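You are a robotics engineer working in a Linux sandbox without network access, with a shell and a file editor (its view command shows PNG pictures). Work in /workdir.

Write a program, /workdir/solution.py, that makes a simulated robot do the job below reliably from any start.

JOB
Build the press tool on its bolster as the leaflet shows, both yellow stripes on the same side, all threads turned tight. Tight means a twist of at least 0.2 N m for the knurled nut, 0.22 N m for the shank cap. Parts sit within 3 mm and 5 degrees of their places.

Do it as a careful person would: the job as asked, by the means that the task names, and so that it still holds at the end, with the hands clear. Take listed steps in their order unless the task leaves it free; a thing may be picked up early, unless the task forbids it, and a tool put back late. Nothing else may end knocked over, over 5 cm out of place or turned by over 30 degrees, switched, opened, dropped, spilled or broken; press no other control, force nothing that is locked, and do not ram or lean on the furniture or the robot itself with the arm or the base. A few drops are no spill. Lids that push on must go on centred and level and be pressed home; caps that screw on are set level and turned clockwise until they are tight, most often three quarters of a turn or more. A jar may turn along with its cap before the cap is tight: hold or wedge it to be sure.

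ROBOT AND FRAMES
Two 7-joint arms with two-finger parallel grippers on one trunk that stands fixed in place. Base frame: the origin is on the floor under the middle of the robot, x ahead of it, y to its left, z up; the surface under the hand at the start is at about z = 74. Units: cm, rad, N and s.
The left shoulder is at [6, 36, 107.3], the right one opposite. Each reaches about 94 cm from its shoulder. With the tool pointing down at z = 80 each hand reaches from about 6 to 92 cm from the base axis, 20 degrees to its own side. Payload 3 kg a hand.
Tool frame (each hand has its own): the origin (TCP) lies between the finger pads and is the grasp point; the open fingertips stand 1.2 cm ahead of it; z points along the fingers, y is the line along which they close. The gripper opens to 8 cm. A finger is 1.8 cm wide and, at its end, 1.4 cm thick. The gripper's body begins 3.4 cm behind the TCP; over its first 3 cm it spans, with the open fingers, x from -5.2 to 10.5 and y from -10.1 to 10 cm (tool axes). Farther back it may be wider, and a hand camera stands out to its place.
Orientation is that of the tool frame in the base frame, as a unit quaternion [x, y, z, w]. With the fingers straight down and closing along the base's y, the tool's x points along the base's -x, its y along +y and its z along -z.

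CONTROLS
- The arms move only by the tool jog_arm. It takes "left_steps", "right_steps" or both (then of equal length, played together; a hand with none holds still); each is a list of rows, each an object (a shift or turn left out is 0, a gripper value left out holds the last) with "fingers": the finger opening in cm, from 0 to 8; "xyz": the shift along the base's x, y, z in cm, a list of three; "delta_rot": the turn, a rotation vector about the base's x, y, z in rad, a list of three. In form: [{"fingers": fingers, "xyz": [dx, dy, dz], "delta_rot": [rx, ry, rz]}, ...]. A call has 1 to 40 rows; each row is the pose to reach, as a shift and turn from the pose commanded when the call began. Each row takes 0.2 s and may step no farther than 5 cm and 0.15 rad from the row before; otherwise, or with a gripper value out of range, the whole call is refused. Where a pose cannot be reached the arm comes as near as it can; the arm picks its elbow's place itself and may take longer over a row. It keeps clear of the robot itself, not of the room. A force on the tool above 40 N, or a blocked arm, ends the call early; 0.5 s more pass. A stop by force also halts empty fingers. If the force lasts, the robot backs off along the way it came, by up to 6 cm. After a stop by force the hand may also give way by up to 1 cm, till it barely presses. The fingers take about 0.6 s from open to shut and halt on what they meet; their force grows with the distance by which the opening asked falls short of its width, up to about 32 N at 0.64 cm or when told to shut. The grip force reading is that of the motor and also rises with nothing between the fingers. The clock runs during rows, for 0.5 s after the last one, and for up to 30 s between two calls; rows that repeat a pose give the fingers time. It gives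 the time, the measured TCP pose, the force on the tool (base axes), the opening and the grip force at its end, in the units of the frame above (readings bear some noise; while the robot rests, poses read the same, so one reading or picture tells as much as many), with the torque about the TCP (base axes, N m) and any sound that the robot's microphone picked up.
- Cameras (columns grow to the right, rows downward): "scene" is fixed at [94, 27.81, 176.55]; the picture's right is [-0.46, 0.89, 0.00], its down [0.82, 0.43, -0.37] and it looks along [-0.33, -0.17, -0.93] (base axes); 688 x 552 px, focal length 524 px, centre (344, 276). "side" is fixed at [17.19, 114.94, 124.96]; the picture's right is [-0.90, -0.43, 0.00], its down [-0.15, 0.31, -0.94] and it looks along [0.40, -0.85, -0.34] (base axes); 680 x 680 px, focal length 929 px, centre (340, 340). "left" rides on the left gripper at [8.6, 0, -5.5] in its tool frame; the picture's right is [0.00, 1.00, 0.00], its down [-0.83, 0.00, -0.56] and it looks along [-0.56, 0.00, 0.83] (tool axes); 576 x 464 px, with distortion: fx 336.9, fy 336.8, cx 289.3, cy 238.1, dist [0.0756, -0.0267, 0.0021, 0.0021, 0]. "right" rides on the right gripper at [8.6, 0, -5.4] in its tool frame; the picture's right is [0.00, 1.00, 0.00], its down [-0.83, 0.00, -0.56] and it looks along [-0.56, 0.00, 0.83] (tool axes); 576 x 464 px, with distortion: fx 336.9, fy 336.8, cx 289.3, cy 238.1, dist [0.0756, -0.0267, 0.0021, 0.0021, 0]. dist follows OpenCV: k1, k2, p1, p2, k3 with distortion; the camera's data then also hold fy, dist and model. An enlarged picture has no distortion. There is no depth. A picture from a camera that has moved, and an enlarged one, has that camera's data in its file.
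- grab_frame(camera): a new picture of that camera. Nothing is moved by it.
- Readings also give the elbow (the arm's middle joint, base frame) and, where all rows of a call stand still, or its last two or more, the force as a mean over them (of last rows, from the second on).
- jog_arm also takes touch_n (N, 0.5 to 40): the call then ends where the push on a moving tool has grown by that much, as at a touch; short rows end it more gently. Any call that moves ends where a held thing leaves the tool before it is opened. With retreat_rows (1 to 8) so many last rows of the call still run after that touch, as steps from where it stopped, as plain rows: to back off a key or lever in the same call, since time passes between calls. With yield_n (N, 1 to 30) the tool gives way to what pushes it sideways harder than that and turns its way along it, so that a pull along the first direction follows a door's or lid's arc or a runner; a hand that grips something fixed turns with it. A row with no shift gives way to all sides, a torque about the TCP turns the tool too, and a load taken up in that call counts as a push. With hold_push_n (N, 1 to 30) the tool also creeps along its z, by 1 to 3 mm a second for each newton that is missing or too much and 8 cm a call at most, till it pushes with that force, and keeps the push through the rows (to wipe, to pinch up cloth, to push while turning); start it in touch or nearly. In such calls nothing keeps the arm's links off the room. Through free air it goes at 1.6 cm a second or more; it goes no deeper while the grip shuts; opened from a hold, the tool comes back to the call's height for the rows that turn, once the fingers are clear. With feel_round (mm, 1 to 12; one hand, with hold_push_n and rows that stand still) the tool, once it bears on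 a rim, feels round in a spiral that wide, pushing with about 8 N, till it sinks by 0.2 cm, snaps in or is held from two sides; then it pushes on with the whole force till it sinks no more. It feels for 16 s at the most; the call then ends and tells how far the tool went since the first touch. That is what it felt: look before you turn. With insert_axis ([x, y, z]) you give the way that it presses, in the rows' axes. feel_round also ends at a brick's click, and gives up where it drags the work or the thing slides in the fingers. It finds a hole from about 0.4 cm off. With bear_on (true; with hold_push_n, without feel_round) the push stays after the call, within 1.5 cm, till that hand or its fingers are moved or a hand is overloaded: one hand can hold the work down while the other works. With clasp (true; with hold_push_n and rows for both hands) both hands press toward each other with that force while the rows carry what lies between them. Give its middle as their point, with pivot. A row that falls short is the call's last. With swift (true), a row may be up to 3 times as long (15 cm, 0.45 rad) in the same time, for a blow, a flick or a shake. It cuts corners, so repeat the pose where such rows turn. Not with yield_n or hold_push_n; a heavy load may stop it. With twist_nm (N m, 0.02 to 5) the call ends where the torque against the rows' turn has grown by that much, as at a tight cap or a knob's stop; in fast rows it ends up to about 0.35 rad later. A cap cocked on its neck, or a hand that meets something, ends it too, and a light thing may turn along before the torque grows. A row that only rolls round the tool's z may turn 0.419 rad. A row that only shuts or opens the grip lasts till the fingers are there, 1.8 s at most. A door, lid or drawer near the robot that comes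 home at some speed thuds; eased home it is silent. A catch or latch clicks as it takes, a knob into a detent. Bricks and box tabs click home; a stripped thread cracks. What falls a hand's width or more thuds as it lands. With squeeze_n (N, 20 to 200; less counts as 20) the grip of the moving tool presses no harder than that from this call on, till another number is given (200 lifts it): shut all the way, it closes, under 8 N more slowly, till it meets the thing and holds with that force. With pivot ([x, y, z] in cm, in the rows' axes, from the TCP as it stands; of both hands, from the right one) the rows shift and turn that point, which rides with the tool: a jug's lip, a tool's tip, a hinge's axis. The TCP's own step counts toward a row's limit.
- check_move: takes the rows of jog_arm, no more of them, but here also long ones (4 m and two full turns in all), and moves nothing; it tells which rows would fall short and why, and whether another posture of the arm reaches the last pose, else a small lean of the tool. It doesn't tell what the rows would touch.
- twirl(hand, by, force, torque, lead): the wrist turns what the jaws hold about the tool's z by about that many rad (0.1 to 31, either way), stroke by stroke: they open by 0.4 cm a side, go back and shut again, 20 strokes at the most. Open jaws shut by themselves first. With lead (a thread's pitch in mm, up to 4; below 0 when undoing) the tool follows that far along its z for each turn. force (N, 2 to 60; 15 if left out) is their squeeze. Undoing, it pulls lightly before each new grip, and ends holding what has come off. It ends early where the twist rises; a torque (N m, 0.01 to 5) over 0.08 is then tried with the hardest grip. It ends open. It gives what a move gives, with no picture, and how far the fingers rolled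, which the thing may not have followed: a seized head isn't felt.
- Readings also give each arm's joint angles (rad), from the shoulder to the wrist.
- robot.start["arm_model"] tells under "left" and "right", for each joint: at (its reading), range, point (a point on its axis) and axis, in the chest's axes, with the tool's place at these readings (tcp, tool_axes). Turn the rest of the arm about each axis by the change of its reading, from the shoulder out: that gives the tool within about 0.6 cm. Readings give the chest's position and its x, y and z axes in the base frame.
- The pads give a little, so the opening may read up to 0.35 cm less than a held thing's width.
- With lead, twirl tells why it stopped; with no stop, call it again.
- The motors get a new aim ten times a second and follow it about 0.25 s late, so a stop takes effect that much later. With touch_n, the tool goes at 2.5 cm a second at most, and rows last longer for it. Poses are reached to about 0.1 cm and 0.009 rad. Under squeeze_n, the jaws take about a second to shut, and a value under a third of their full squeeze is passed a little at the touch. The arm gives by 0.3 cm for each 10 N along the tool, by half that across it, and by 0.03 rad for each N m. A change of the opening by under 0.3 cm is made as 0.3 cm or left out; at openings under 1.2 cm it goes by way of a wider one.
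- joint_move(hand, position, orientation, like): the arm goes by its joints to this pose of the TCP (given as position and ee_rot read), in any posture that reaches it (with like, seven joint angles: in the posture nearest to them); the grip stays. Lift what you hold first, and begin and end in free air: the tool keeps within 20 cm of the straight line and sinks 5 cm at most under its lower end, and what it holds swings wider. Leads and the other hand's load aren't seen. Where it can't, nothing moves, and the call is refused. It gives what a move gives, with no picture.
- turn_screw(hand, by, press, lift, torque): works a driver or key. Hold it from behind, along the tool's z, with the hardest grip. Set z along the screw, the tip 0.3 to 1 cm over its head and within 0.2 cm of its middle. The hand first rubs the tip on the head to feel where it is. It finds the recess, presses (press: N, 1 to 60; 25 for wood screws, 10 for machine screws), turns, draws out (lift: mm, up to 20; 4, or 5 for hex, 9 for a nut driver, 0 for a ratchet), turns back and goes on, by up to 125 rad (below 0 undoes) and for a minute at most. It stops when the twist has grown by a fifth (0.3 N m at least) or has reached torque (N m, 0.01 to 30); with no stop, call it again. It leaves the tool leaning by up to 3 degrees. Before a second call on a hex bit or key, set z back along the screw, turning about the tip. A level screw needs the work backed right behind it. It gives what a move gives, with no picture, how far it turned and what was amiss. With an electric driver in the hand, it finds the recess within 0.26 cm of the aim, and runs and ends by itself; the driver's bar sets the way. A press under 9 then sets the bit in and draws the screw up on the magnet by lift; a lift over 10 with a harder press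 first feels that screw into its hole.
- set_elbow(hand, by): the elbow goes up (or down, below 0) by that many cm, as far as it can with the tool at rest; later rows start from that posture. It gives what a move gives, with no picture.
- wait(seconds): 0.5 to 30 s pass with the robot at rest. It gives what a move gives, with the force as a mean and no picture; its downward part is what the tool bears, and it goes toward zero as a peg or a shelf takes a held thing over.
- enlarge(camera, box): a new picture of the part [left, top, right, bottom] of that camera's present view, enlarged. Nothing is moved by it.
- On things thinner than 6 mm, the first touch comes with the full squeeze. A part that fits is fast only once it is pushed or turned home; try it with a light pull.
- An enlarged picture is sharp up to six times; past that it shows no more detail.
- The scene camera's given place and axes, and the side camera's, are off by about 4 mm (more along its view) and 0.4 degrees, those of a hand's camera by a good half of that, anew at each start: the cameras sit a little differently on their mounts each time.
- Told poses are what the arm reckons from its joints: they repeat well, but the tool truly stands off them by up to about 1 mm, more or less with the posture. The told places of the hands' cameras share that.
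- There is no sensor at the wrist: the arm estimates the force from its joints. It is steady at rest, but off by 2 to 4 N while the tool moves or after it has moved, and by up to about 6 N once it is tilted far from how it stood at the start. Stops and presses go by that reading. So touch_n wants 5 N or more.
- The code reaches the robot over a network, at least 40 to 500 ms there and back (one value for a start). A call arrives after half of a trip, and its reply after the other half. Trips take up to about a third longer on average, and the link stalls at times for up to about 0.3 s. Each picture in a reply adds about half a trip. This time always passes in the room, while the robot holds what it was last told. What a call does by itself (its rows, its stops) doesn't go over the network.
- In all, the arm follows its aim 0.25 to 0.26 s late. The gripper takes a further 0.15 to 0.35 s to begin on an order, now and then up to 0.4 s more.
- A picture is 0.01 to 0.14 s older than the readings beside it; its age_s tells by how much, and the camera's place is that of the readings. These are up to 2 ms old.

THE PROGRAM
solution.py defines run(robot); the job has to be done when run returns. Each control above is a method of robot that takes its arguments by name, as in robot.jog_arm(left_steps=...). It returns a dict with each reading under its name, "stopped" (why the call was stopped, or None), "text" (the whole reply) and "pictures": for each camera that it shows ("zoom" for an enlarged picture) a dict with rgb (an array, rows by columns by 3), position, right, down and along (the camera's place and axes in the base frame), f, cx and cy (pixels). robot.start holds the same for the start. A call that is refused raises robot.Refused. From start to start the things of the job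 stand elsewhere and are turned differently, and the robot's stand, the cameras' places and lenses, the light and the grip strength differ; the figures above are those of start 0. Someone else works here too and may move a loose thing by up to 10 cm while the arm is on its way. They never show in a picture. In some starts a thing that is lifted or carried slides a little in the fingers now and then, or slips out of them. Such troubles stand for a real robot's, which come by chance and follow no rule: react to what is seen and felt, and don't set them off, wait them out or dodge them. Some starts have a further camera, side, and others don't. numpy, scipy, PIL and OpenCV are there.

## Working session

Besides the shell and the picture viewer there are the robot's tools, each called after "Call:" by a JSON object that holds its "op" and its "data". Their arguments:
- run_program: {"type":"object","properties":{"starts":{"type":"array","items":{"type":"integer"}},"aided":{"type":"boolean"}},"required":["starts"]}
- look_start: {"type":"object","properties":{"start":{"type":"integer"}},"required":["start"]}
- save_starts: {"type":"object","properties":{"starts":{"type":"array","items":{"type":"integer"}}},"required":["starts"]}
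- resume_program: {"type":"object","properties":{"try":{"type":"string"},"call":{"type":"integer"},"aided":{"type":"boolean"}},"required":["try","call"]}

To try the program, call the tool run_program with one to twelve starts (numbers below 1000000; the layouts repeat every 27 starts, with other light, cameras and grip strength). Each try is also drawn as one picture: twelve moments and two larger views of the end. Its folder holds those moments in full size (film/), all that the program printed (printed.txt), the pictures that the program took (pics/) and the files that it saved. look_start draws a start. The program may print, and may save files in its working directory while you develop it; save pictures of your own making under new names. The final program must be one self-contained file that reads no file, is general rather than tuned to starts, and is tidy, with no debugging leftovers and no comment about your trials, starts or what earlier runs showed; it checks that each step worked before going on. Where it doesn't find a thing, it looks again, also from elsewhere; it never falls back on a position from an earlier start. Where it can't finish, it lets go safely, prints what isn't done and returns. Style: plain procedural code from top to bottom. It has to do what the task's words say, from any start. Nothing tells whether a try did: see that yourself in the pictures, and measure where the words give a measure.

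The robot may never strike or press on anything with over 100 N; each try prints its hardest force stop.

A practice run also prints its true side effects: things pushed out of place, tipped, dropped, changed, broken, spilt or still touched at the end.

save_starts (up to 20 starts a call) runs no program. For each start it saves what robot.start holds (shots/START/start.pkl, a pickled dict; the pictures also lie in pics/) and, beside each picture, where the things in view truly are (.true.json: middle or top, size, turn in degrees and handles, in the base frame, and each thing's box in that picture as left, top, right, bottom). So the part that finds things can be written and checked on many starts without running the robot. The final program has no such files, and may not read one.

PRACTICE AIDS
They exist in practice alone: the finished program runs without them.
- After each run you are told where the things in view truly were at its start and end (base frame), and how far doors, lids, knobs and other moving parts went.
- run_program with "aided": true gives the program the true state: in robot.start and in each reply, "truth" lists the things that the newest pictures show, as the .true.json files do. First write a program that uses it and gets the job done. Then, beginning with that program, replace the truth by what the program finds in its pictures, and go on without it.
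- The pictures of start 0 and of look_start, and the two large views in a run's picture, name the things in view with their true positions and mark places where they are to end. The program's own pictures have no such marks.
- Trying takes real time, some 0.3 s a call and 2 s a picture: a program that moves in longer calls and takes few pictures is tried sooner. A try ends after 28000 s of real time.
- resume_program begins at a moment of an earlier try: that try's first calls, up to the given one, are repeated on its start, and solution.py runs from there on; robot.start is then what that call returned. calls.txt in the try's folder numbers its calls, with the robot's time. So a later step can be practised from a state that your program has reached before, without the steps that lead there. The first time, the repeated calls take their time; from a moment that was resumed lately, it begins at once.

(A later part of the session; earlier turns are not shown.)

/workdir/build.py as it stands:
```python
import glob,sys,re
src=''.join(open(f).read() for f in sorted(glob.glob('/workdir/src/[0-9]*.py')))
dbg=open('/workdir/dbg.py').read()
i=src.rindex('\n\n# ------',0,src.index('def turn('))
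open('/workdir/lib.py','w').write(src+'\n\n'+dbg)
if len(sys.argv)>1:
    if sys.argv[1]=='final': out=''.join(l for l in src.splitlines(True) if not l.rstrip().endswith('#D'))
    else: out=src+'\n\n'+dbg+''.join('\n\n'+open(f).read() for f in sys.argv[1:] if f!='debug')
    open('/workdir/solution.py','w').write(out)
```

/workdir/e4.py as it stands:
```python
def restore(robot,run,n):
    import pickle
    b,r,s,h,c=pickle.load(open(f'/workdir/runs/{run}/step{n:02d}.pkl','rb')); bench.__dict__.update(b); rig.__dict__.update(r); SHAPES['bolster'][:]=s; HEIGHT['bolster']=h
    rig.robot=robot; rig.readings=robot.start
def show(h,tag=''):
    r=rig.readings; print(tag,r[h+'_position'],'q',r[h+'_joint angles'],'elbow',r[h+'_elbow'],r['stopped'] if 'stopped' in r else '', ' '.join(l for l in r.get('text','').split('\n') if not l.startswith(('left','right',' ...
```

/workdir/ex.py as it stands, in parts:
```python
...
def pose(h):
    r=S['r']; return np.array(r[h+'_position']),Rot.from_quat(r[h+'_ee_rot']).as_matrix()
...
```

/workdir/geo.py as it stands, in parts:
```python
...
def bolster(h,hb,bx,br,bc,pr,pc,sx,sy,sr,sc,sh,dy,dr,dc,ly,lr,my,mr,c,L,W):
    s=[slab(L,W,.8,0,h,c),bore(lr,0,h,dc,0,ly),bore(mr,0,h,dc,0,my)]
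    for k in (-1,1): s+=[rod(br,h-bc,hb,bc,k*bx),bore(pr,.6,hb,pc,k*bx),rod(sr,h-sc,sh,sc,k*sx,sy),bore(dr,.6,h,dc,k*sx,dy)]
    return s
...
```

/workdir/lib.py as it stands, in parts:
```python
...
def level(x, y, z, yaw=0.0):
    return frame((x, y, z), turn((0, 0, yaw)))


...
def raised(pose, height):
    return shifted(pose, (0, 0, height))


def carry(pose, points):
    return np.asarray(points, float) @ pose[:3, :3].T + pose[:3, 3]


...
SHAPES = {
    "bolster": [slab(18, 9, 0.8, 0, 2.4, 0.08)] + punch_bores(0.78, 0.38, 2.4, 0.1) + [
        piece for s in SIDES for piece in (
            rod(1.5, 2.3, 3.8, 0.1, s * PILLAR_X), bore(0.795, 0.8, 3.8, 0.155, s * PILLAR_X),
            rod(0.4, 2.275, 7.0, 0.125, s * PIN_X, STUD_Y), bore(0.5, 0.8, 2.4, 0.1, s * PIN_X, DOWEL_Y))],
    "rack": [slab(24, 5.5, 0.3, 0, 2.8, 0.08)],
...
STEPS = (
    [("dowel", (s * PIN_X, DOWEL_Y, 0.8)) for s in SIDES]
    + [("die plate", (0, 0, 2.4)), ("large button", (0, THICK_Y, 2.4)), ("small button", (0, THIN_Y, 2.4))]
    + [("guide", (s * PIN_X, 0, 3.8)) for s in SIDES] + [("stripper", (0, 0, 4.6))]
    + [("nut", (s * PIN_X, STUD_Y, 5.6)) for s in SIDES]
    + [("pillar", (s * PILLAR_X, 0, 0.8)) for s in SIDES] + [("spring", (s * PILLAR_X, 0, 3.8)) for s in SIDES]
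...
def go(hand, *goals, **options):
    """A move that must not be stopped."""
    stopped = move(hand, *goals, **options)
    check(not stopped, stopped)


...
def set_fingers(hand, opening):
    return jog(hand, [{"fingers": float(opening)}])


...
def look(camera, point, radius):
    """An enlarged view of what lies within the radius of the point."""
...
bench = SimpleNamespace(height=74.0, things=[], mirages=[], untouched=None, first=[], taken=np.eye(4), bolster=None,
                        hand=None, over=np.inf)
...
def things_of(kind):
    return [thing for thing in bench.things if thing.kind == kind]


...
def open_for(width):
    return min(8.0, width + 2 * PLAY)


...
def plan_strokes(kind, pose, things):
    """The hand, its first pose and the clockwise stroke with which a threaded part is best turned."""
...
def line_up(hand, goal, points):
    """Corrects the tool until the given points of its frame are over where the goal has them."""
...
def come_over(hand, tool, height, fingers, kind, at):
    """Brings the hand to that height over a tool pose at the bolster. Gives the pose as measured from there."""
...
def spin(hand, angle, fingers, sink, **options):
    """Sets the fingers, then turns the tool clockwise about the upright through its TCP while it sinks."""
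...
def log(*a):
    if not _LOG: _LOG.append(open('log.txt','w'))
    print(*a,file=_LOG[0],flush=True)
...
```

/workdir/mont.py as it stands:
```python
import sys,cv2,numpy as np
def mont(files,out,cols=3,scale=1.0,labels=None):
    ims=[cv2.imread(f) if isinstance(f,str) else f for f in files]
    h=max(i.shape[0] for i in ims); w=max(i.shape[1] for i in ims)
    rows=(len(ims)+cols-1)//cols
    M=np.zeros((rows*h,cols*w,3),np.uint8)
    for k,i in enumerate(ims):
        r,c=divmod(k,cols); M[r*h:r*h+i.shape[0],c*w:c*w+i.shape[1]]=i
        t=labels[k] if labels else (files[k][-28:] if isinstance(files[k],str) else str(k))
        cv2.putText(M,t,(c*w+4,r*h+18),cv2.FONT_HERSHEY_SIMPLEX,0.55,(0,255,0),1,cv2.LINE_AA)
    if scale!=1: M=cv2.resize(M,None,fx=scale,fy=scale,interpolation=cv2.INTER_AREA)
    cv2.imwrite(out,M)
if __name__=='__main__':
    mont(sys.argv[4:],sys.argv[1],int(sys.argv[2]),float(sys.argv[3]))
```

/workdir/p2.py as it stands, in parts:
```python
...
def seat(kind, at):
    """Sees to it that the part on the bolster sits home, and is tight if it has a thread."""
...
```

```bash
cd /workdir && awk '/==== step 8/,/==== step 9/' runs/055_start43/log.txt | grep -v "line up" | cut -c1-175 | head -48; python3 mont.py v/a.jpg 6 0.42 runs/055_start51/n137.jpg runs/055_start53/n137.jpg runs/055_start48/n119.jpg runs/055_start50/n125.jpg runs/055_start38/n131.jpg runs/055_start189/n122.jpg runs/055_start51/n082.jpg runs/055_start53/n070.jpg runs/055_start197/n076.jpg runs/055_start43/n066.jpg runs/055_start43/n069.jpg runs/055_start43/n076.jpg
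```

```text
==== step 8 nut t 612.8 call 415
[60] sight nut [58.43 12.55 73.9   0.  ] d [ 0.11 -0.17  0.04  0.    0.    0.  ] q 0.82 rt 1240
== take nut left tilt 6 cost 2.1 
[61] sight nut [58.37 12.53 73.96 -0.  ] d [-0.06 -0.01  0.06  0.    0.   -0.  ] q 0.75 rt 1244
gripped nut 0.07 l t 631.2 p [58.42, 12.53, 75.6] F [-0.7, 0.5, 2.0] Tz -0.13 w 2.39 44.1 | 
[62] sight bolster [  76.07    0.39   74.   -172.68] d [-0.   -0.03 -0.04  0.    0.   -0.05] q 0.70 rt 1257
[63] held nut [78.78  0.15 83.03 47.14] d [-0.01 -0.    0.05 -0.01  0.17 -0.  ] q 0.82 rt 1259
down l t 644.0 p [78.89, 0.12, 81.98] F [0.5, -0.4, 1.5] Tz -0.16 w 2.39 44.5 | stopped in row 4 (left hand): TOUCH
   push [78.89  0.12 81.98] [0.9 1.2 0.9] short 0.79
   push [78.89  0.12 81.98] [-0.2  1.6  3.2] short 0.79
   push [78.89  0.12 81.98] [-0.7  1.9  5.3] short 0.79
   push [78.89  0.12 81.98] [ 4.3 -0.9  6.3] short 0.79
   push [78.89  0.12 81.98] [2.3 0.4 8.8] short 0.79
   over the seat 0.79
== tighten nut left tilt 12 stroke 1.7
[64] sight bolster [  76.04    0.34   74.06 -172.66] d [-0.02 -0.05  0.06  0.    0.    0.02] q 0.72 rt 1300
spin 1.75 of 1.75 l t 662.5 p [78.83, 0.16, 82.23] F [-0.2, 1.8, 3.4] Tz -0.06 w 2.39 43.8 | 
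spin -1.75 of -1.75 l t 667.2 p [78.71, 0.05, 82.21] F [-0.6, -1.2, 1.0] Tz -0.18 w 3.69 0.0 | 
spin 0.52 of 1.75 l t 669.6 p [78.68, 0.12, 82.17] F [-3.1, 0.0, -0.6] Tz -0.15 w 2.42 44.0 | stopped in row 7 (left hand): the torque grew by the amount asked; the commanded 
spin 1.20 of 1.20 l t 675.4 p [78.85, 0.1, 82.16] F [0.9, 1.4, 0.4] Tz -0.28 w 2.39 43.5 | 
spin -1.20 of -1.20 l t 678.6 p [78.81, 0.03, 82.12] F [0.0, 0.3, 1.2] Tz -0.3 w 3.69 0.1 | 
spin 0.26 of 1.75 l t 680.7 p [78.78, 0.14, 82.1] F [-0.6, -0.1, 0.6] Tz -0.12 w 2.39 43.9 | stopped in row 4 (left hand): the torque grew by the amount asked; the commanded p
spin 1.21 of 1.20 l t 686.7 p [78.78, 0.15, 82.12] F [-2.2, 3.5, 0.3] Tz -0.05 w 2.36 43.9 | 
spin -1.20 of -1.20 l t 689.9 p [78.81, 0.06, 82.16] F [-1.5, -0.3, 0.8] Tz -0.26 w 3.66 0.1 | 
[65] sight bolster [  76.06    0.3    74.07 -172.74] d [ 0.02 -0.04  0.01  0.    0.   -0.08] q 0.70 rt 1427
[66] seated nut [  78.81    0.05   80.29 -172.74] d [-0.    0.    0.62 -0.36 -0.1   0.  ] q 0.86 rt 1428
== tighten nut left tilt 12 stroke 1.7
[67] sight bolster [  76.07    0.38   74.06 -172.72] d [ 0.01  0.08 -0.01  0.    0.    0.02] q 0.72 rt 1431
spin 1.75 of 1.75 l t 702.8 p [78.83, 0.11, 81.99] F [0.5, -2.5, 1.5] Tz -0.17 w 2.42 44.0 | 
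spin -1.75 of -1.75 l t 707.2 p [78.81, 0.11, 82.12] F [-0.6, -1.0, 2.7] Tz -0.25 w 3.63 0.0 | 
spin 1.74 of 1.75 l t 712.2 p [78.81, 0.18, 82.04] F [-2.6, -1.6, 5.2] Tz -0.07 w 2.39 43.4 | 
spin -1.75 of -1.75 l t 716.5 p [78.82, 0.2, 81.99] F [-1.3, -1.8, 0.6] Tz -0.28 w 3.69 0.1 | 
spin 1.75 of 1.75 l t 722.3 p [78.83, 0.13, 81.96] F [-0.8, -0.1, 3.3] Tz -0.26 w 2.36 44.4 | 
spin -1.75 of -1.75 l t 726.6 p [78.8, 0.13, 81.97] F [1.3, 0.3, 0.4] Tz -0.01 w 3.66 0.0 | 
spin 1.75 of 1.75 l t 730.8 p [78.82, 0.13, 81.96] F [1.5, -1.0, 3.5] Tz -0.05 w 2.39 43.8 | 
spin -1.75 of -1.75 l t 734.9 p [78.78, 0.16, 81.96] F [-0.4, -1.5, 0.5] Tz -0.09 w 3.69 0.0 | 
spin 1.74 of 1.75 l t 739.7 p [78.82, 0.19, 81.93] F [-6.5, 1.6, 3.7] Tz -0.04 w 2.42 43.7 | 
spin -1.75 of -1.75 l t 744.2 p [78.85, 0.09, 81.97] F [-1.7, -1.0, 1.4] Tz -0.23 w 3.63 0.1 | 
spin 1.75 of 1.75 l t 750.0 p [78.81, 0.15, 81.94] F [-2.7, -1.6, 3.7] Tz 0.05 w 2.36 44.4 | 
spin -1.75 of -1.75 l t 754.3 p [78.77, 0.14, 81.82] F [-0.1, 0.9, 0.3] Tz -0.25 w 3.66 0.1 | 
spin 1.10 of 1.75 l t 758.9 p [78.76, 0.19, 81.83] F [0.3, -1.5, 2.1] Tz -0.06 w 2.39 43.9 | stopped in row 12 (left hand): the torque grew by the amount asked; the commanded 
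spin 1.74 of 1.75 l t 768.1 p [78.84, 0.14, 81.77] F [-2.4, -1.6, 4.4] Tz -0.04 w 2.36 44.1 | 
spin -1.74 of -1.75 l t 772.4 p [78.81, 0.1, 81.85] F [-0.5, 0.2, -0.1] Tz -0.11 w 3.66 0.0 | 
spin 1.75 of 1.75 l t 777.0 p [78.8, 0.19, 81.76] F [-3.3, 3.7, 2.7] Tz -0.25 w 2.42 44.2 | 
spin -1.75 of -1.75 l t 781.7 p [78.79, 0.05, 81.77] F [0.2, 0.4, -0.6] Tz -0.08 w 3.63 0.1 | 
spin 1.75 of 1.75 l t 786.0 p [78.81, 0.15, 81.7] F [-1.6, 0.4, 2.3] Tz -0.25 w 2.39 44.0 | 
spin -1.75 of -1.75 l t 790.2 p [78.79, 0.04, 81.78] F [-1.2, -3.1, 0.0] Tz -0.05 w 3.69 0.1 | 
spin 1.75 of 1.75 l t 794.5 p [78.82, 0.17, 81.75] F [-5.1, 3.9, 2.4] Tz -0.07 w 2.36 43.9 | 
```

View /workdir/v/a.jpg

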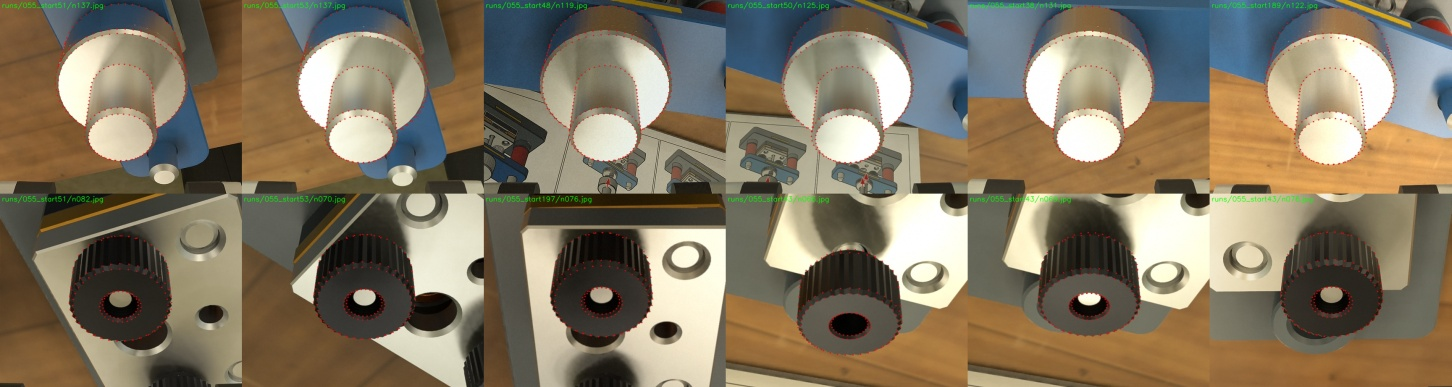

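```bash
cd /workdir && cat > t_spin.py <<'E'
import re,glob,sys,numpy as np
from collections import Counter
rows=[]; odd=[]; N=Counter()
for f in sorted(sum([glob.glob(f'runs/{r}_start*/log.txt') for r in sys.argv[1:]],[])):
    over=None; cur=None
    for l in open(f):
        m=re.match(r'\s+over the seat (\S+)',l)
        if m: over=float(m[1])
        m=re.match(r'== tighten (\w+) (\w+) tilt (\S+) stroke (\S+)',l)
        if m: cur=dict(f=f.split('/')[1],kind=m[1],tilt=int(m[3]),left=over/({'nut':.125,'cap':.2}[m[1]]/2/np.pi),seq=[],slide=[])
        m=re.match(r'spin (\S+) of (\S+) .* Tz (\S+)',l)
        if m and cur and float(m[2])>0:
            if m[2]=='1.20': cur['slide'].append(float(m[3])); continue
            cur['left']-=float(m[1]); cur['seq'].append((float(m[1]),'stopped' in l,round(cur['left'],1),float(m[3])))
        m=re.match(r'\[\d+\] seated (nut|cap) .* d \[\s*\S+\s+\S+\s+(\S+)',l)
        if m and cur: over=cur['dz']=float(m[2]); rows.append(cur); cur=None
for r in rows:
    s=r['seq']; k=len(s)
    while k and s[k-1][1]: k-=1
    false=[x for x in s[:k] if x[1]]; r['first']=s[k][2]; r['tail']=[x[0] for x in s[k:]]
    N[r['kind'],r['tilt']>0,'strokes']+=k; N[r['kind'],r['tilt']>0,'false']+=len(false); N[r['kind'],r['tilt']>0,'n']+=1
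    r['rise']=np.mean(r['slide'][-2:])-np.mean([x[3] for x in s[:k] if not x[1]])
    if false or r['dz']>.12: print(r['f'],r['kind'],'tilt',r['tilt'],'false',[(x[0],x[2]) for x in false],'tail',r['tail'],'left',r['first'],'dz',r['dz'],'rise %.2f'%r['rise'])
print(dict(N))
for k in ('nut','cap'):
    R=[r for r in rows if r['kind']==k and r['dz']<.2]
    for name,v in (('left',[r['first'] for r in R]),('dz',[r['dz'] for r in R]),('last turn',[r['tail'][-1] for r in R]),('rise',[r['rise'] for r in R])): print(k,name,np.percentile(v,[0,5,25,50,75,95,100]).round(2))
E
python3 t_spin.py 042 046 055
```

```text
042_start109 nut tilt 0 false [(2.13, 21.7), (0.45, 9.3)] tail [1.26, 0.25, 1.52, 0.16, 0.16] left 2.1 dz -0.03 rise 0.18
042_start109 nut tilt 0 false [(0.7, 39.5)] tail [2.98, 0.31, 0.01] left 3.8 dz -0.02 rise 0.05
042_start110 nut tilt 0 false [(0.84, 0.9)] tail [2.35, 2.03, 1.83, 0.26, 0.14] left -13.3 dz -0.28 rise 0.12
042_start110 cap tilt 0 false [(2.57, 16.1)] tail [1.66, 0.31, 0.07] left 2.6 dz 0.07 rise 0.32
042_start114 nut tilt 0 false [(0.2, -5.2)] tail [0.25, 0.79] left -8.4 dz -0.03 rise 0.05
042_start115 nut tilt 0 false [(1.42, 32.3)] tail [0.8, 0.06] left -1.3 dz -0.02 rise 0.30
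042_start117 nut tilt 0 false [(0.75, 33.5), (2.53, 25.0)] tail [1.1, 2.64, 0.2, 0.04] left 6.1 dz -0.01 rise 0.02
042_start121 nut tilt 0 false [(2.28, 33.0), (2.81, 0.4), (0.89, -3.4)] tail [0.12, 0.17] left -6.5 dz -0.03 rise -0.11
042_start121 nut tilt 0 false [(0.44, 32.8)] tail [0.69, 0.16] left -0.6 dz -0.02 rise 0.10
042_start122 nut tilt 0 false [(1.83, 21.5)] tail [1.71, 0.6, 0.14] left -1.0 dz -0.01 rise 0.02
042_start127 nut tilt 0 false [(2.44, 19.9)] tail [0.1, 0.19] left -1.1 dz 0.01 rise 0.28
042_start127 cap tilt 0 false [(2.09, 16.4)] tail [2.0, 0.27, 0.06] left -0.4 dz 0.03 rise 0.61
046_start138 nut tilt 0 false [(1.67, 16.7), (0.31, 13.4)] tail [1.74, 0.13, 0.18] left -0.3 dz -0.04 rise -0.04
046_start138 nut tilt 12 false [(1.37, 31.8), (0.72, 27.6), (0.45, 11.4)] tail [0.17, 0.2] left 0.8 dz -0.01 rise 0.09
046_start138 cap tilt 0 false [(1.14, 14.7), (1.54, 4.3), (1.63, -0.3)] tail [0.1, 0.14] left -3.4 dz 0.0 rise 0.17
046_start140 nut tilt 0 false [(1.24, -1.3)] tail [0.33, 0.29] left -13.5 dz -0.01 rise 0.02
046_start140 nut tilt 0 false [(2.39, 15.5), (0.52, 12.0), (1.01, 8.0)] tail [2.86, 0.35, 0.09] left 2.2 dz -0.02 rise 0.17
046_start140 cap tilt 0 false [(2.94, 6.5)] tail [1.18, 0.28, 0.09] left 2.4 dz 0.08 rise 0.20
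046_start146 nut tilt 0 false [(2.98, 25.7), (1.96, -6.0)] tail [0.12, 1.02, 0.93, 0.05, 0.05] left -9.1 dz -0.06 rise 0.23
046_start146 nut tilt 0 false [(1.2, 3.8), (0.69, 0.1)] tail [0.07, 0.1] left -3.0 dz -0.08 rise 0.12
046_start146 cap tilt 0 false [(2.97, 8.7), (1.85, 6.8)] tail [0.23, 0.08] left -2.3 dz -0.02 rise 0.32
046_start150 nut tilt 0 false [(0.05, 34.2), (0.69, 24.6), (2.4, 16.2), (0.68, 15.5)] tail [1.58, 0.02, 0.35] left 2.0 dz -0.03 rise 0.12
046_start150 nut tilt 0 false [(1.47, 29.2)] tail [0.56, 0.15] left -4.1 dz -0.05 rise 0.15
046_start150 cap tilt 0 false [(2.14, 10.6), (1.22, 9.4)] tail [0.98, 0.31, 0.04] left 2.5 dz 0.01 rise 0.52
046_start151 nut tilt 12 false [(1.34, 11.4), (0.53, 5.6)] tail [1.28, 0.23, 0.17] left -0.9 dz -0.02 rise 0.13
046_start151 nut tilt 0 false [(2.16, -4.7)] tail [0.19, 1.16, 0.36, 0.69] left -7.9 dz -0.01 rise -0.04
046_start151 cap tilt 6 false [(0.76, 12.9)] tail [0.52, 1.69, 0.09, 0.12] left 3.3 dz 0.01 rise -0.09
046_start153 nut tilt 0 false [(2.98, 5.9)] tail [2.15, 0.01, 0.27] left 0.8 dz -0.04 rise -0.12
055_start189 nut tilt 0 false [(0.76, 16.1)] tail [0.23, 0.15] left 4.0 dz 0.01 rise 0.09
055_start189 cap tilt 0 false [(1.63, 15.5)] tail [2.62, 0.17, 0.07] left 1.0 dz 0.08 rise 0.43
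055_start197 nut tilt 0 false [(0.17, 12.7)] tail [1.99, 0.34, 0.4] left -1.2 dz -0.1 rise 0.09
055_start197 nut tilt 0 false [(0.46, 17.9)] tail [0.41, 0.42] left -0.4 dz -0.06 rise 0.27
055_start38 nut tilt 0 false [(0.75, 30.5), (1.28, 20.3), (0.72, 19.6)] tail [0.39, 1.42, 0.09, 0.63] left 4.3 dz -0.03 rise 0.20
055_start38 nut tilt 0 false [(0.78, 34.0)] tail [0.64, 0.09] left 3.6 dz 0.03 rise 0.21
055_start42 nut tilt 0 false [(2.28, -3.3)] tail [0.08, 0.04] left -6.4 dz 0.01 rise -0.05
055_start42 nut tilt 0 false [(1.52, 14.8)] tail [1.18, 0.09, 0.18] left -1.2 dz -0.01 rise 0.03
055_start43 nut tilt 12 false [] tail [0.52, 0.26] left 37.4 dz 0.62 rise -0.11
055_start43 nut tilt 12 false [(1.1, 19.6), (0.83, 11.8), (0.7, 7.6), (0.93, 4.9)] tail [0.07, 0.06] left -0.4 dz -0.03 rise 0.14
055_start43 cap tilt 6 false [(2.02, 3.6), (0.52, 3.1)] tail [1.6, 0.11, 0.02] left -0.8 dz -0.02 rise 0.34
055_start47 nut tilt 0 false [(0.46, -2.9)] tail [0.2, 0.17] left -9.1 dz -0.01 rise 0.15
055_start48 nut tilt 0 false [(0.93, 24.4), (2.03, 16.4), (0.84, 9.6)] tail [1.59, 0.06, 0.19] left -0.9 dz -0.02 rise 0.09
055_start48 nut tilt 0 false [(0.69, 29.1)] tail [0.61, 1.36, 0.95, 0.37, 0.1] left 4.6 dz -0.03 rise 0.11
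055_start49 nut tilt 0 false [(2.41, -0.9), (0.91, -10.7)] tail [0.12, 0.98, 0.84, 0.56, 0.75] left -13.8 dz -0.03 rise 0.04
055_start49 nut tilt 0 false [(1.01, 35.7), (0.75, 26.0), (1.09, 21.9)] tail [1.35, 0.3, 0.23] left -0.3 dz -0.01 rise 0.00
055_start50 nut tilt 0 false [(2.98, 11.4), (2.22, 3.3)] tail [2.95, 0.37, 0.27] left -5.6 dz -0.03 rise 0.03
055_start50 nut tilt 0 false [(0.96, -0.4)] tail [0.13, 0.17] left -3.5 dz -0.05 rise 0.08
055_start50 cap tilt 0 false [(1.11, 11.0)] tail [0.1, 0.3] left 2.0 dz 0.05 rise 0.15
055_start51 nut tilt 0 false [(0.91, 32.8), (2.42, 12.5), (0.41, 6.2)] tail [0.31, 0.03] left -0.1 dz 0.02 rise 0.09
055_start51 cap tilt 0 false [(1.21, 19.5)] tail [0.1, 0.03] left 1.6 dz 0.02 rise 0.26
055_start52 nut tilt 0 false [(1.87, 30.4)] tail [0.26, 0.2] left 0.3 dz -0.05 rise 0.15
055_start53 nut tilt 0 false [(2.21, 0.3), (0.12, 0.1)] tail [0.07, 0.2] left -2.9 dz 0.01 rise -0.02
055_start53 nut tilt 0 false [(0.6, 6.9)] tail [0.58, 0.09] left 0.4 dz -0.01 rise 0.08
{('nut', False, 'strokes'): 823, ('nut', False, 'false'): 60, ('nut', False, 'n'): 64, ('cap', False, 'strokes'): 191, ('cap', False, 'false'): 13, ('cap', False, 'n'): 31, ('nut', True, 'strokes'): 65, ('nut', True, 'false'): 9, ('nut', True, 'n'): 4, ('cap', True, 'strokes'): 15, ('cap', True, 'false'): 3, ('cap', True, 'n'): 2}
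nut left [-14.3  -12.04  -2.95  -0.9    0.35   4.21   6.1 ]
nut dz [-0.28 -0.08 -0.03 -0.02 -0.01  0.03  0.03]
nut last turn [0.01 0.04 0.08 0.15 0.2  0.64 0.79]
nut rise [nan nan nan nan nan nan nan]
cap left [-3.4  -1.7  -0.4   1.1   1.8   2.88  3.3 ]
cap dz [-0.04 -0.02  0.    0.03  0.04  0.08  0.08]
cap last turn [0.01 0.02 0.03 0.08 0.11 0.21 0.3 ]
cap rise [-0.09  0.12  0.19  0.32  0.44  0.53  0.61]
numpy/_core/fromnumeric.py:3860: RuntimeWarning: Mean of empty slice.
  return _methods._mean(a, axis=axis, dtype=dtype,
numpy/_core/_methods.py:144: RuntimeWarning: invalid value encountered in scalar divide
  ret = ret.dtype.type(ret / rcount)
```

```bash
cd /workdir && cat > t_spin2.py <<'E'
import re,glob,sys,numpy as np
rows=[]
for f in sorted(sum([glob.glob(f'runs/{r}_start*/log.txt') for r in sys.argv[1:]],[])):
    over=None; cur=None
    for l in open(f):
        m=re.match(r'\s+over the seat (\S+)',l)
        if m: over=float(m[1])
        m=re.match(r'== tighten (\w+) (\w+) tilt (\S+) stroke (\S+)',l)
        if m: cur=dict(f=f.split('/')[1].replace('_start','/'),kind=m[1],hand=m[2][0],over=over,tilt=int(m[3]),left=over/({'nut':.125,'cap':.2}[m[1]]/2/np.pi),seq=[],F=[],w=[])
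        m=re.match(r'spin (\S+) of (\S+) .* Tz (\S+) w (\S+) (\S+)',l)
        if m and cur and float(m[2])>0 and m[2]!='1.20':
            cur['left']-=float(m[1]); cur['seq'].append((float(m[1]),'stopped' in l,round(cur['left'],1))); cur['F'].append(float(m[5])); cur['w'].append(float(m[4]))
        m=re.match(r'\[\d+\] seated (nut|cap)',l)
        if m and cur: rows.append(cur); cur=None
for kind in ('nut','cap'):
  out=[]
  for r in sorted((r for r in rows if r['kind']==kind),key=lambda r:np.median(r['F'])):
    s=r['seq']; k=len(s)
    while k and s[k-1][1]: k-=1
    out.append('%.0fN %s%s o%.2f %.0f'%(np.median(r['F']),r['f'][1:],r['hand'],r['over'],sum(x[0] for x in s[:k+1])))
  print(kind,' | '.join(out))
E
python3 t_spin2.py 042 046 055; cat e8.py
```

```text
nut 21N 46/138r o0.72 36 | 21N 46/138r o0.73 36 | 21N 46/146r o0.63 41 | 21N 46/146r o0.75 41 | 25N 42/114l o0.67 42 | 25N 42/114l o0.77 39 | 25N 55/197r o0.73 38 | 25N 55/197r o0.72 37 | 26N 55/49r o0.74 51 | 26N 42/110r o0.80 39 | 26N 42/110r o0.45 36 | 26N 55/49l o0.73 37 | 26N 55/50l o0.78 43 | 26N 55/50l o0.82 47 | 26N 42/110r o0.45 0 | 28N 42/122l o0.76 39 | 28N 46/140r o0.71 49 | 28N 55/42l o0.74 38 | 28N 46/140l o0.77 37 | 28N 42/122l o0.72 38 | 28N 55/42l o0.69 41 | 30N 46/143r o0.76 38 | 30N 46/143r o0.73 38 | 32N 46/135l o0.74 39 | 32N 55/52r o0.76 38 | 32N 55/53r o0.76 41 | 32N 55/52r o0.73 38 | 32N 55/53r o0.74 37 | 32N 46/135r o0.82 38 | 33N 42/109r o0.77 37 | 33N 42/109r o0.80 36 | 33N 42/121l o0.72 37 | 33N 55/47l o0.71 38 | 33N 55/47l o0.72 45 | 33N 42/121r o0.76 45 | 34N 55/48l o0.74 38 | 34N 55/48l o0.77 34 | 34N 46/150l o0.74 35 | 34N 42/126l o0.69 38 | 34N 42/126l o0.66 38 | 34N 46/150l o0.67 38 | 35N 46/151l o0.74 38 | 35N 46/151r o0.66 41 | 36N 42/118l o0.74 38 | 36N 42/118r o0.70 38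 | 38N 42/115l o0.73 38 | 38N 46/153l o0.79 35 | 38N 42/115l o0.73 38 | 38N 46/153l o0.77 38 | 39N 55/38r o0.81 37 | 39N 55/38r o0.74 33 | 41N 55/189l o0.81 37 | 41N 55/189r o0.76 39 | 43N 46/139r o0.74 38 | 43N 46/139r o0.77 38 | 44N 42/127l o0.74 38 | 44N 55/43l o0.79 2 | 44N 42/117r o0.80 34 | 44N 42/117l o0.68 38 | 44N 46/147r o0.73 38 | 44N 55/43l o0.79 32 | 44N 55/51l o0.72 38 | 44N 55/51l o0.73 37 | 44N 42/127l o0.74 38 | 44N 55/43r o0.75 38 | 44N 46/147r o0.79 38 | 45N 46/152r o0.76 38 | 45N 46/152r o0.71 38
cap 21N 46/138r o0.60 22 | 21N 46/146r o0.56 20 | 25N 55/197r o0.56 18 | 25N 42/114l o0.57 19 | 26N 55/49r o0.61 19 | 26N 55/50l o0.67 19 | 26N 42/110r o0.69 19 | 28N 55/42l o0.66 19 | 28N 42/122l o0.66 19 | 28N 46/140r o0.68 19 | 30N 46/143r o0.66 19 | 32N 46/135l o0.57 19 | 32N 55/52l o0.59 19 | 32N 55/53r o0.67 19 | 33N 55/47l o0.65 19 | 33N 42/109r o0.57 19 | 33N 42/121l o0.63 18 | 34N 46/150l o0.69 19 | 34N 55/48l o0.57 19 | 34N 42/126l o0.61 19 | 35N 46/151r o0.58 15 | 36N 42/118l o0.65 19 | 38N 46/153l o0.66 20 | 38N 42/115l o0.64 19 | 39N 55/38r o0.60 16 | 41N 55/189l o0.64 19 | 43N 46/139l o0.67 19 | 44N 55/43r o0.54 18 | 44N 55/51r o0.66 19 | 44N 42/127l o0.59 19 | 44N 42/117l o0.68 19 | 44N 46/147r o0.64 19 | 45N 46/152r o0.62 19
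def yaws(h):
    T=order('grab_frame',camera='side' if 'side' in rig.robot.start.get('pictures',{}) else h)['truth']+order('grab_frame',camera='scene')['truth']
    d={t['name']:t['yaw'] for t in T}
    return [d.get(k) for k in ('shank cap','punch plate','die set bolster')]
def say(h,tag):
    r=rig.readings; Tz=r[h+'_ft_torque'][2]; y=np.degrees(lean_and_yaw(h,tool_pose(h))[1]); w=r[h+'_gripper_width']; st='STOP' if r.get('stopped') else ''
    print(tag,'hand %.1f Tz %.2f w %.2f'%(y,Tz,w),st,yaws(h),flush=True)
def run(robot):
    restore(robot,'046_start138',17); h='right'; tool=tool_pose(h)
    say(h,'start')
    for i in range(2):
        spin(h,1.2,0,0); say(h,'slip'); set_fingers(h,3.7); say(h,'open'); go(h,tool)
        spin(h,2.97,0,0.08,twist_nm=0.28); say(h,'stop'); set_fingers(h,3.7); say(h,'open'); go(h,tool)
    low=raised(tool,-2.2)
    set_fingers(h,6.6); go(h,low,stride=0.5,touch_n=7)
    for tw in (0.15,0.2,0.25,0.3,0.4,0.5,0.6):
        set_fingers(h,0)
        jog(h,[{'delta_rot':[0,0,-0.015*(i+1)]} for i in range(30)],twist_nm=tw); say(h,'body %.2f'%tw); set_fingers(h,6.6); say(h,'open'); go(h,low)
    set_fingers(h,0); say(h,'grip')
    for i in range(24):
        jog(h,[{'delta_rot':[0,0,0.02]},{'delta_rot':[0,0,0.04]}]); say(h,'undo')
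    for i in range(24):
        jog(h,[{'delta_rot':[0,0,-0.02]},{'delta_rot':[0,0,-0.04]}]); say(h,'redo')
    set_fingers(h,6.6); say(h,'end')
```

```bash
cd /workdir && grep "==== step 9" runs/055_start49/log.txt; awk '/==== step 8/,/==== step 9/' runs/055_start49/log.txt | grep "^spin" | tail -24 | sed -E 's/ t [0-9.]+ p / /; s/stopped in row ([0-9]+).*/STOP\1/' ; cat > e13.py <<'E'
def nut_yaw(h,seat):
    view=look(h,carry(seat,(0,0,1)),2.0)
    T=[t for t in _LAST[0]['truth'] if 'nut' in t['name'] and norm(np.array(t['centre'][:2])-seat[:2,3])<1]
    return (T[0]['yaw'],T[0]['centre'][2]) if T else [t['name'] for t in _LAST[0]['truth']]
_LAST=[None]; _order=order
def order(c,**a):
    _LAST[0]=_order(c,**a); return _LAST[0]
def run(robot):
    restore(robot,RUN,9); bench.bolster=things_of('bolster')[0]
    kind,at=STEPS[8]; seat=bench.bolster.pose@level(*at)
    del SHAPES['bolster'][-3:]
    h,tool,stroke=plan_strokes(kind,seat,bench.things); print(h,stroke)
    op=open_for(2.45); bench.over=0
    tool=come_over(h,tool,3.5,op,kind,at); line_up(h,raised(tool,3),[(0,0,0)]); go(h,tool,stride=.5,touch_n=7)
    print('start',nut_yaw(h,seat),flush=True)
    def back(T=tool): set_fingers(h,op); go(h,T)
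    for name,fingers in (('free',op),('tight',0)):
        th,seq=.2+.15*(fingers==0),[]
        for i in range(24):
            st,a=spin(h,1.0,fingers,0,twist_nm=round(th,3)); seq.append(round(th,2)); th=max(.02,th+(.04 if st else -.04)); back()
        print(name,'median threshold %.2f'%np.mean(seq[4:]),seq,nut_yaw(h,seat),flush=True)
    for dz in (-.28,):
        th,seq=.35,[]; back(raised(tool,dz))
        for i in range(16):
            st,a=spin(h,1.0,0,0,twist_nm=round(th,3)); seq.append(round(th,2)); th+=.04 if st else -.04; back(raised(tool,dz))
        print('dz',dz,'median threshold %.2f'%np.mean(seq[2:]),seq,nut_yaw(h,seat),flush=True)
    back()
    for tq in (.2,.3,.5):
        spin(h,1.0,op,0); spin(h,-1.0,0,0); set_fingers(h,op); y=nut_yaw(h,seat)
        r=order('twirl',hand=h,by=2.5,torque=tq,lead=1.25); print('undone',y,'twirl',tq,nut_yaw(h,seat),' '.join(l for l in r['text'].split('\n') if not l.startswith(('left','right','chest','t:')))[:250],flush=True); back()
    spin(h,1.0,op,0); spin(h,-1.0,0,0); set_fingers(h,op); print('undone',nut_yaw(h,seat))
    for i in range(4):
        spin(h,stroke,0,0); back(); print('own',nut_yaw(h,seat),flush=True)
RUN='055_start49'
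E
python3 build.py e4.py e13.py
```

```text
==== step 9 nut t 811.4 call 450
spin -2.98 of -2.97 r [71.16, -6.56, 81.32] F [0.0, 0.2, 2.2] Tz -0.14 w 3.65 0.1 | 
spin 2.98 of 2.97 r [71.22, -6.61, 81.25] F [2.8, -2.2, 1.8] Tz -0.06 w 2.42 26.1 | 
spin -2.97 of -2.97 r [71.15, -6.64, 81.32] F [-0.3, -1.4, 2.3] Tz -0.13 w 3.61 0.0 | 
spin 2.41 of 2.97 r [71.09, -6.62, 81.24] F [-0.7, -0.6, 5.1] Tz -0.01 w 2.44 26.5 | STOP10
spin 2.97 of 2.97 r [71.23, -6.62, 81.25] F [0.2, -1.6, 2.9] Tz -0.15 w 2.41 26.0 | 
spin -2.97 of -2.97 r [71.2, -6.61, 81.27] F [0.2, -0.2, 3.6] Tz -0.13 w 3.69 0.0 | 
spin 2.97 of 2.97 r [71.2, -6.6, 81.25] F [-0.6, 0.4, 2.6] Tz -0.07 w 2.41 25.9 | 
spin -2.98 of -2.97 r [71.2, -6.54, 81.33] F [-0.1, -0.9, 2.4] Tz -0.08 w 3.71 0.0 | 
spin 2.98 of 2.97 r [71.27, -6.63, 81.27] F [0.5, -1.3, 2.9] Tz 0.02 w 2.41 25.9 | 
spin -2.98 of -2.97 r [71.27, -6.63, 81.32] F [1.6, -0.5, 2.2] Tz 0.0 w 3.69 0.0 | 
spin 0.91 of 2.97 r [71.18, -6.53, 81.3] F [1.1, 1.6, 2.1] Tz -0.25 w 2.44 26.2 | STOP5
spin 2.97 of 2.97 r [71.23, -6.61, 81.28] F [1.9, -0.6, 3.3] Tz 0.02 w 2.39 26.2 | 
spin -2.97 of -2.97 r [71.21, -6.58, 81.31] F [0.3, 0.1, 1.4] Tz -0.12 w 3.69 0.0 | 
spin 0.12 of 2.97 r [71.22, -6.61, 81.29] F [-2.0, -0.3, 4.1] Tz -0.04 w 2.44 25.9 | STOP3
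spin 1.20 of 1.20 r [71.2, -6.6, 81.29] F [0.9, -2.9, 1.7] Tz -0.06 w 2.42 25.9 | 
spin -1.21 of -1.20 r [71.24, -6.63, 81.35] F [1.0, -0.1, 0.3] Tz -0.12 w 3.61 0.1 | 
spin 0.98 of 2.97 r [71.19, -6.58, 81.3] F [1.1, -0.5, 3.7] Tz -0.01 w 2.42 25.9 | STOP6
spin 0.84 of 2.97 r [71.19, -6.59, 81.3] F [1.3, 1.6, 3.1] Tz -0.11 w 2.42 25.6 | STOP4
spin 0.56 of 2.97 r [71.23, -6.65, 81.22] F [0.4, -1.3, 2.4] Tz -0.2 w 2.41 26.0 | STOP4
spin 1.21 of 1.20 r [71.2, -6.56, 81.25] F [1.1, 0.4, 2.9] Tz -0.09 w 2.44 26.4 | 
spin -1.21 of -1.20 r [71.11, -6.57, 81.25] F [0.8, -0.8, 3.2] Tz -0.1 w 3.63 0.1 | 
spin 0.75 of 2.97 r [71.2, -6.57, 81.29] F [-1.1, -0.4, 3.6] Tz -0.03 w 2.42 26.3 | STOP4
spin 1.20 of 1.20 r [71.2, -6.58, 81.28] F [0.0, -2.3, 2.0] Tz 0.0 w 2.42 26.0 | 
spin -1.21 of -1.20 r [71.2, -6.57, 81.33] F [0.6, -0.3, 1.3] Tz -0.13 w 3.61 0.0 | 
```

Call:
{"op": "resume_program", "data": {"try": "055_start49", "call": 450, "aided": true}}

```text
start 49: the program ran to its end; ended at 1264 s after 253 calls; force stops 0; side effects: none; picture: runs/056_start49/film.png
truly, at the start (base frame, cm): die set bolster middle [71.4, -3.8, 77.5], turned 99.0 degrees; guide pillar middle [76.8, 32.2, 80.5], turned -92.0 degrees; dowel pin middle [76.5, 23.4, 77.1], turned -92.0 degrees; strip guide middle [59.8, 20.0, 74.4], turned -101.0 degrees; urethane spring middle [50.7, -41.6, 76.5], turned -23.0 degrees; guide pillar middle [76.7, 27.7, 80.5], turned -92.0 degrees; dowel pin middle [76.4, 19.8, 77.1], turned -92.0 degrees; strip guide middle [56.9, -0.9, 74.4], turned -147.0 degrees; urethane spring middle [49.6, -8.8, 76.5], turned -39.0 degrees; die plate middle [56.1, 9.6, 74.7], turned 7.0 degrees; stripper plate middle [60.3, -24.9, 74.5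], turned -124.0 degrees; punch plate middle [76.5, -33.5, 75.4], turned 180.0 degrees; small die button middle [59.1, -17.3, 74.7], turned 93.0 degrees; thin punch middle [76.3, 16.2, 78.7], turned -92.0 degrees; large die button middle [55.6, 25.3, 74.7], turned 26.0 degrees; thick punch middle [76.2, 12.2, 78.7], turned -92.0 degrees
truly, at the end (base frame, cm): die set bolster middle [71.4, -3.9, 77.5], turned 99.0 degrees; guide pillar middle [76.8, 32.2, 80.5], turned -92.0 degrees; dowel pin middle [73.3, -6.3, 77.1], turned -124.0 degrees; strip guide middle [71.7, -6.6, 78.2], turned 99.0 degrees; urethane spring middle [50.7, -41.6, 76.5], turned -23.0 degrees; guide pillar middle [76.6, 27.7, 80.5], turned -92.0 degrees; dowel pin middle [72.5, -1.0, 77.1], turned 29.0 degrees; strip guide middle [70.9, -1.2, 78.2], turned 99.0 degrees; urethane spring middle [49.6, -8.8, 76.5], turned -39.0 degrees; die plate middle [71.3, -3.9, 77.1], turned 99.0 degrees; stripper plate middle [71.4, -3.9, 79.1], turned 98.0 degrees; punch plate middle [76.5, -33.5, 75.4], turned 180.0 degrees; small die button middle [72.5, -3.7, 77.1], turned 132.0 degrees; thin punch middle [76.3, 16.2, 78.7], turned -92.0 degrees; large die button middle [70.4, -4.0, 77.1], turned 5.0 degrees; thick punch middle [76.2, 12.2, 78.7], turned -92.0 degrees
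rs rolled: 2.496 strokes: 2
undone ['die set bolster', 'guide pillar', 'dowel pin', 'strip guide', 'urethane spring', 'guide pillar', 'dowel pin', 'strip guide', 'urethane spring', 'die plate', 'stripper plate', 'punch plate', 'small die button', 'thin punch', 'large die button', 'thick punch'] twirl 0.3 ['die set bolster', 'guide pillar', 'dowel pin', 'strip guide', 'urethane spring', 'guide pillar', 'dowel pin', 'strip guide', 'urethane spring', 'die plate', 'stripper plate', 'punch plate', 'small die button', 'thin punch', 'large die button', 'thick punch'] fingers rolled: 2.496 strokes: 2
undone ['die set bolster', 'guide pillar', 'dowel pin', 'strip guide', 'urethane spring', 'guide pillar', 'dowel pin', 'strip guide', 'urethane spring', 'die plate', 'stripper plate', 'punch plate', 'small die button', 'thin punch', 'large die button', 'thick punch'] twirl 0.5 ['die set bolster', 'guide pillar', 'dowel pin', 'strip guide', 'urethane spring', 'guide pillar', 'dowel pin', 'strip guide', 'urethane spring', 'die plate', 'stripper plate', 'punch plate', 'small die button', 'thin punch', 'large die button', 'thick punch'] fingers rolled: 2.496 strokes: 2
undone ['die set bolster', 'guide pillar', 'dowel pin', 'strip guide', 'urethane spring', 'guide pillar', 'dowel pin', 'strip guide', 'urethane spring', 'die plate', 'stripper plate', 'punch plate', 'small die button', 'thin punch', 'large die button', 'thick punch']
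own ['die set bolster', 'guide pillar', 'dowel pin', 'strip guide', 'urethane spring', 'guide pillar', 'dowel pin', 'strip guide', 'urethane spring', 'die plate', 'stripper plate', 'punch plate', 'small die button', 'thin punch', 'large die button', 'thick punch']
own ['die set bolster', 'guide pillar', 'dowel pin', 'strip guide', 'urethane spring', 'guide pillar', 'dowel pin', 'strip guide', 'urethane spring', 'die plate', 'stripper plate', 'punch plate', 'small die button', 'thin punch', 'large die button', 'thick punch']
own ['die set bolster', 'guide pillar', 'dowel pin', 'strip guide', 'urethane spring', 'guide pillar', 'dowel pin', 'strip guide', 'urethane spring', 'die plate', 'stripper plate', 'punch plate', 'small die button', 'thin punch', 'large die button', 'thick punch']
own ['die set bolster', 'guide pillar', 'dowel pin', 'strip guide', 'urethane spring', 'guide pillar', 'dowel pin', 'strip guide', 'urethane spring', 'die plate', 'stripper plate', 'punch plate', 'small die button', 'thin punch', 'large die button', 'thick punch']
```

```bash
cd /workdir && sed -E "s/\['die set[^]]*\]/-/g" runs/056_start49/printed.txt | cut -c1-260; grep -l "yaw" runs/02[23]*/solution.py | head -2; grep -n -A8 "def .*yaw.*:\|truth" runs/023*/solution.py | tail -32 | cut -c1-220; cat runs/023*/printed.txt | cut -c1-200 | head -30
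```

```text
right 2.96705972839036
start -
free median threshold 0.08 [0.2, 0.16, 0.12, 0.08, 0.12, 0.16, 0.12, 0.16, 0.12, 0.08, 0.12, 0.08, 0.04, 0.08, 0.04, 0.08, 0.04, 0.08, 0.04, 0.02, 0.06, 0.02, 0.06, 0.1] -
tight median threshold 0.29 [0.35, 0.31, 0.27, 0.23, 0.27, 0.31, 0.35, 0.31, 0.35, 0.31, 0.27, 0.23, 0.27, 0.31, 0.27, 0.31, 0.27, 0.23, 0.19, 0.23, 0.27, 0.31, 0.35, 0.31] -
dz -0.28 median threshold 0.32 [0.35, 0.31, 0.27, 0.31, 0.35, 0.31, 0.27, 0.31, 0.35, 0.31, 0.35, 0.39, 0.35, 0.31, 0.35, 0.31] -
undone - twirl 0.2 - fingers rolled: 2.496 strokes: 2
undone - twirl 0.3 - fingers rolled: 2.496 strokes: 2
undone - twirl 0.5 - fingers rolled: 2.496 strokes: 2
undone -
own -
own -
own -
own -
runs/022_start5/solution.py
runs/023_start5/solution.py
840:    pickle.dump(dict(what=what,kind=kind,pose=pose,before=before,q=support,view=d,things=[(t.kind,t.pose,t.done) for t in bench.things],readings={k:v for k,v in rig.readings.items() if k not in('pictures','truth')}),
841-
842-
843-NAME={'knurled nut':'nut','shank cap':'cap','die set bolster':'bolster','guide pillar':'pillar','dowel pin':'dowel','strip guide':'guide','urethane spring':'spring','die plate':'die plate','stripper plate':'stripper'
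844-import pickle
845:def from_truth(things):
846-    bench.things=[SimpleNamespace(kind=NAME[t['name']],pose=level(*t['centre'][:2],t['foot_top_z'][0],np.radians(t['yaw'])),done=False) for t in things]
847-    p=[t.pose for t in bench.things if t.kind=='thick punch'][0]
848-    bench.things.append(SimpleNamespace(kind='rack',pose=p@level(-10,0,-.8),done=False))
849-    bench.bolster=[t for t in bench.things if t.kind=='bolster'][0]; bench.bolster.done=True
850-def refresh():
851:    T=[(NAME[t['name']],level(*t['centre'][:2],t['foot_top_z'][0],np.radians(t['yaw']))) for t in order('grab_frame',camera='scene')['truth']]
852-    return T
853-def save(tag): 
854-    pickle.dump((bench.__dict__,{k:v for k,v in rig.__dict__.items() if k!='robot'}),open('/workdir/state_%s.pkl'%tag,'wb')); log('SAVED',tag,'t',rig.readings['t'],'call',_CALLS[0])
855-def load(robot,tag):
856-    b,r=pickle.load(open('/workdir/state_%s.pkl'%tag,'rb')); bench.__dict__.update(b); rig.__dict__.update(r); rig.robot=robot; order('wait',seconds=.5)
857-def bring(kind,at):
858-    seat=bench.bolster.pose@level(*at); goal=raised(seat,LET_GO.get(kind,0))
859-    for k in range(3):
--
890:def nut_yaw():
891:    r=order('grab_frame',camera='scene'); T=r['truth']
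892:    if not any('nut' in t['name'] and t['centre'][2]>78 for t in T): T=order('grab_frame',camera='right')['truth']
893-    return [t['yaw'] for t in T if t['name'] in('knurled nut','die set bolster') and t['centre'][2]>76]
894-def roll(h,a,n=1,**o):
895-    r=order('jog_arm',**{h+'_steps':[{'delta_rot':[0,0,-a*(i+1)/n]} for i in range(n)]},**o)
896-    log('roll %.2f/%d'%(a,n),o,'yaw %.1f'%np.degrees(lean_and_yaw(h,tool_pose(h))[1]),'Tz',reading(h,'ft_torque')[2],reading(h,'gripper_width'),reading(h,'grasp_force'),(r['stopped'] or '')[:60],nut_yaw())
897-def home(h,g): set_fingers(h,3.6); move(h,g); set_fingers(h,0)
898-def run(robot):
899-    load(robot,'b'); _CALLS[0]=350; h='right'; g=raised(tool_pose(h)@level(0,0,0,-.6),-.25)
900-    for how in (dict(force=15,torque=.2),dict(force=15,torque=.3),dict(force=60,torque=.3),dict(force=25,torque=.45),dict(force=60,torque=1.0)):
roll -1.20/4 {} yaw 59.9 Tz -0.03 2.44 32.3  [-88.0, 126.0]
{'force': 15, 'torque': 0.2} t 718.9 ['fingers rolled: 1.222', 'strokes: 2', 'stopped: the twist at the wrist rose to the torque asked for'] [-88.0, 73.0]
roll -1.20/4 {} yaw 59.6 Tz 0.06 2.41 31.9  [-88.0, 141.0]
{'force': 15, 'torque': 0.3} t 742.3 ['fingers rolled: 3.002', 'strokes: 3'] [-88.0, 71.0]
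roll -1.20/4 {} yaw 59.9 Tz -0.09 2.41 32.1  [-88.0, 140.0]
{'force': 60, 'torque': 0.3} t 774.7 ['fingers rolled: 2.496', 'strokes: 4', 'stopped: the twist at the wrist rose to the torque asked for'] [-88.0, 68.0]
roll -1.20/4 {} yaw 59.7 Tz 0.02 2.41 31.9  [-88.0, 137.0]
{'force': 25, 'torque': 0.45} t 798.5 ['fingers rolled: 3.002', 'strokes: 3'] [-88.0, 64.0]
roll -1.20/4 {} yaw 59.3 Tz -0.02 2.44 32.3  [-88.0, 126.0]
{'force': 60, 'torque': 1.0} t 821.7 ['fingers rolled: 3.002', 'strokes: 3'] [-88.0, 64.0]
roll -1.20/4 {} yaw 59.5 Tz 0.08 2.44 31.7  [-88.0, 126.0]
roll 1.20/8 {'twist_nm': 0.2} yaw -64.8 Tz -0.03 2.41 32.1 stopped in row 8 (right hand): the torque grew by the amount [-88.0, 77.0]
roll 1.20/8 {'twist_nm': 0.3} yaw -22.1 Tz -0.07 2.41 32.2 stopped in row 3 (right hand): the torque grew by the amount [-88.0, 71.0]
roll 1.20/8 {'twist_nm': 0.4} yaw -17.0 Tz -0.3 2.41 31.9 stopped in row 3 (right hand): the torque grew by the amount [-88.0, 66.0]
roll 1.20/8 {'twist_nm': 0.5} yaw -77.2 Tz -0.01 2.44 32.0  [-88.0, 65.0]
roll 1.60/4 {} yaw 259.5 Tz 0.05 2.41 31.4  [-88.0, 64.0]
Traceback (most recent call last):
  File "solution.py", line 906, in run
    roll(h,1.6,4); home(h,g); roll(h,1.6,16); home(h,g); roll(h,1.6,40); set_fingers(h,4)
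                   ~~~~^^^^^
  File "solution.py", line 897, in home
    def home(h,g): set_fingers(h,3.6); move(h,g); set_fingers(h,0)
                                       ~~~~^^^^^
  File "solution.py", line 461, in move
    stopped = order("jog_arm", **{f"{hand}_steps": rows}, **options)["stopped"]
              ~~~~~^^^^^^^^^^^^^^^^^^^^^^^^^^^^^^^^^^^^^^^^^^^^^^^^^
```

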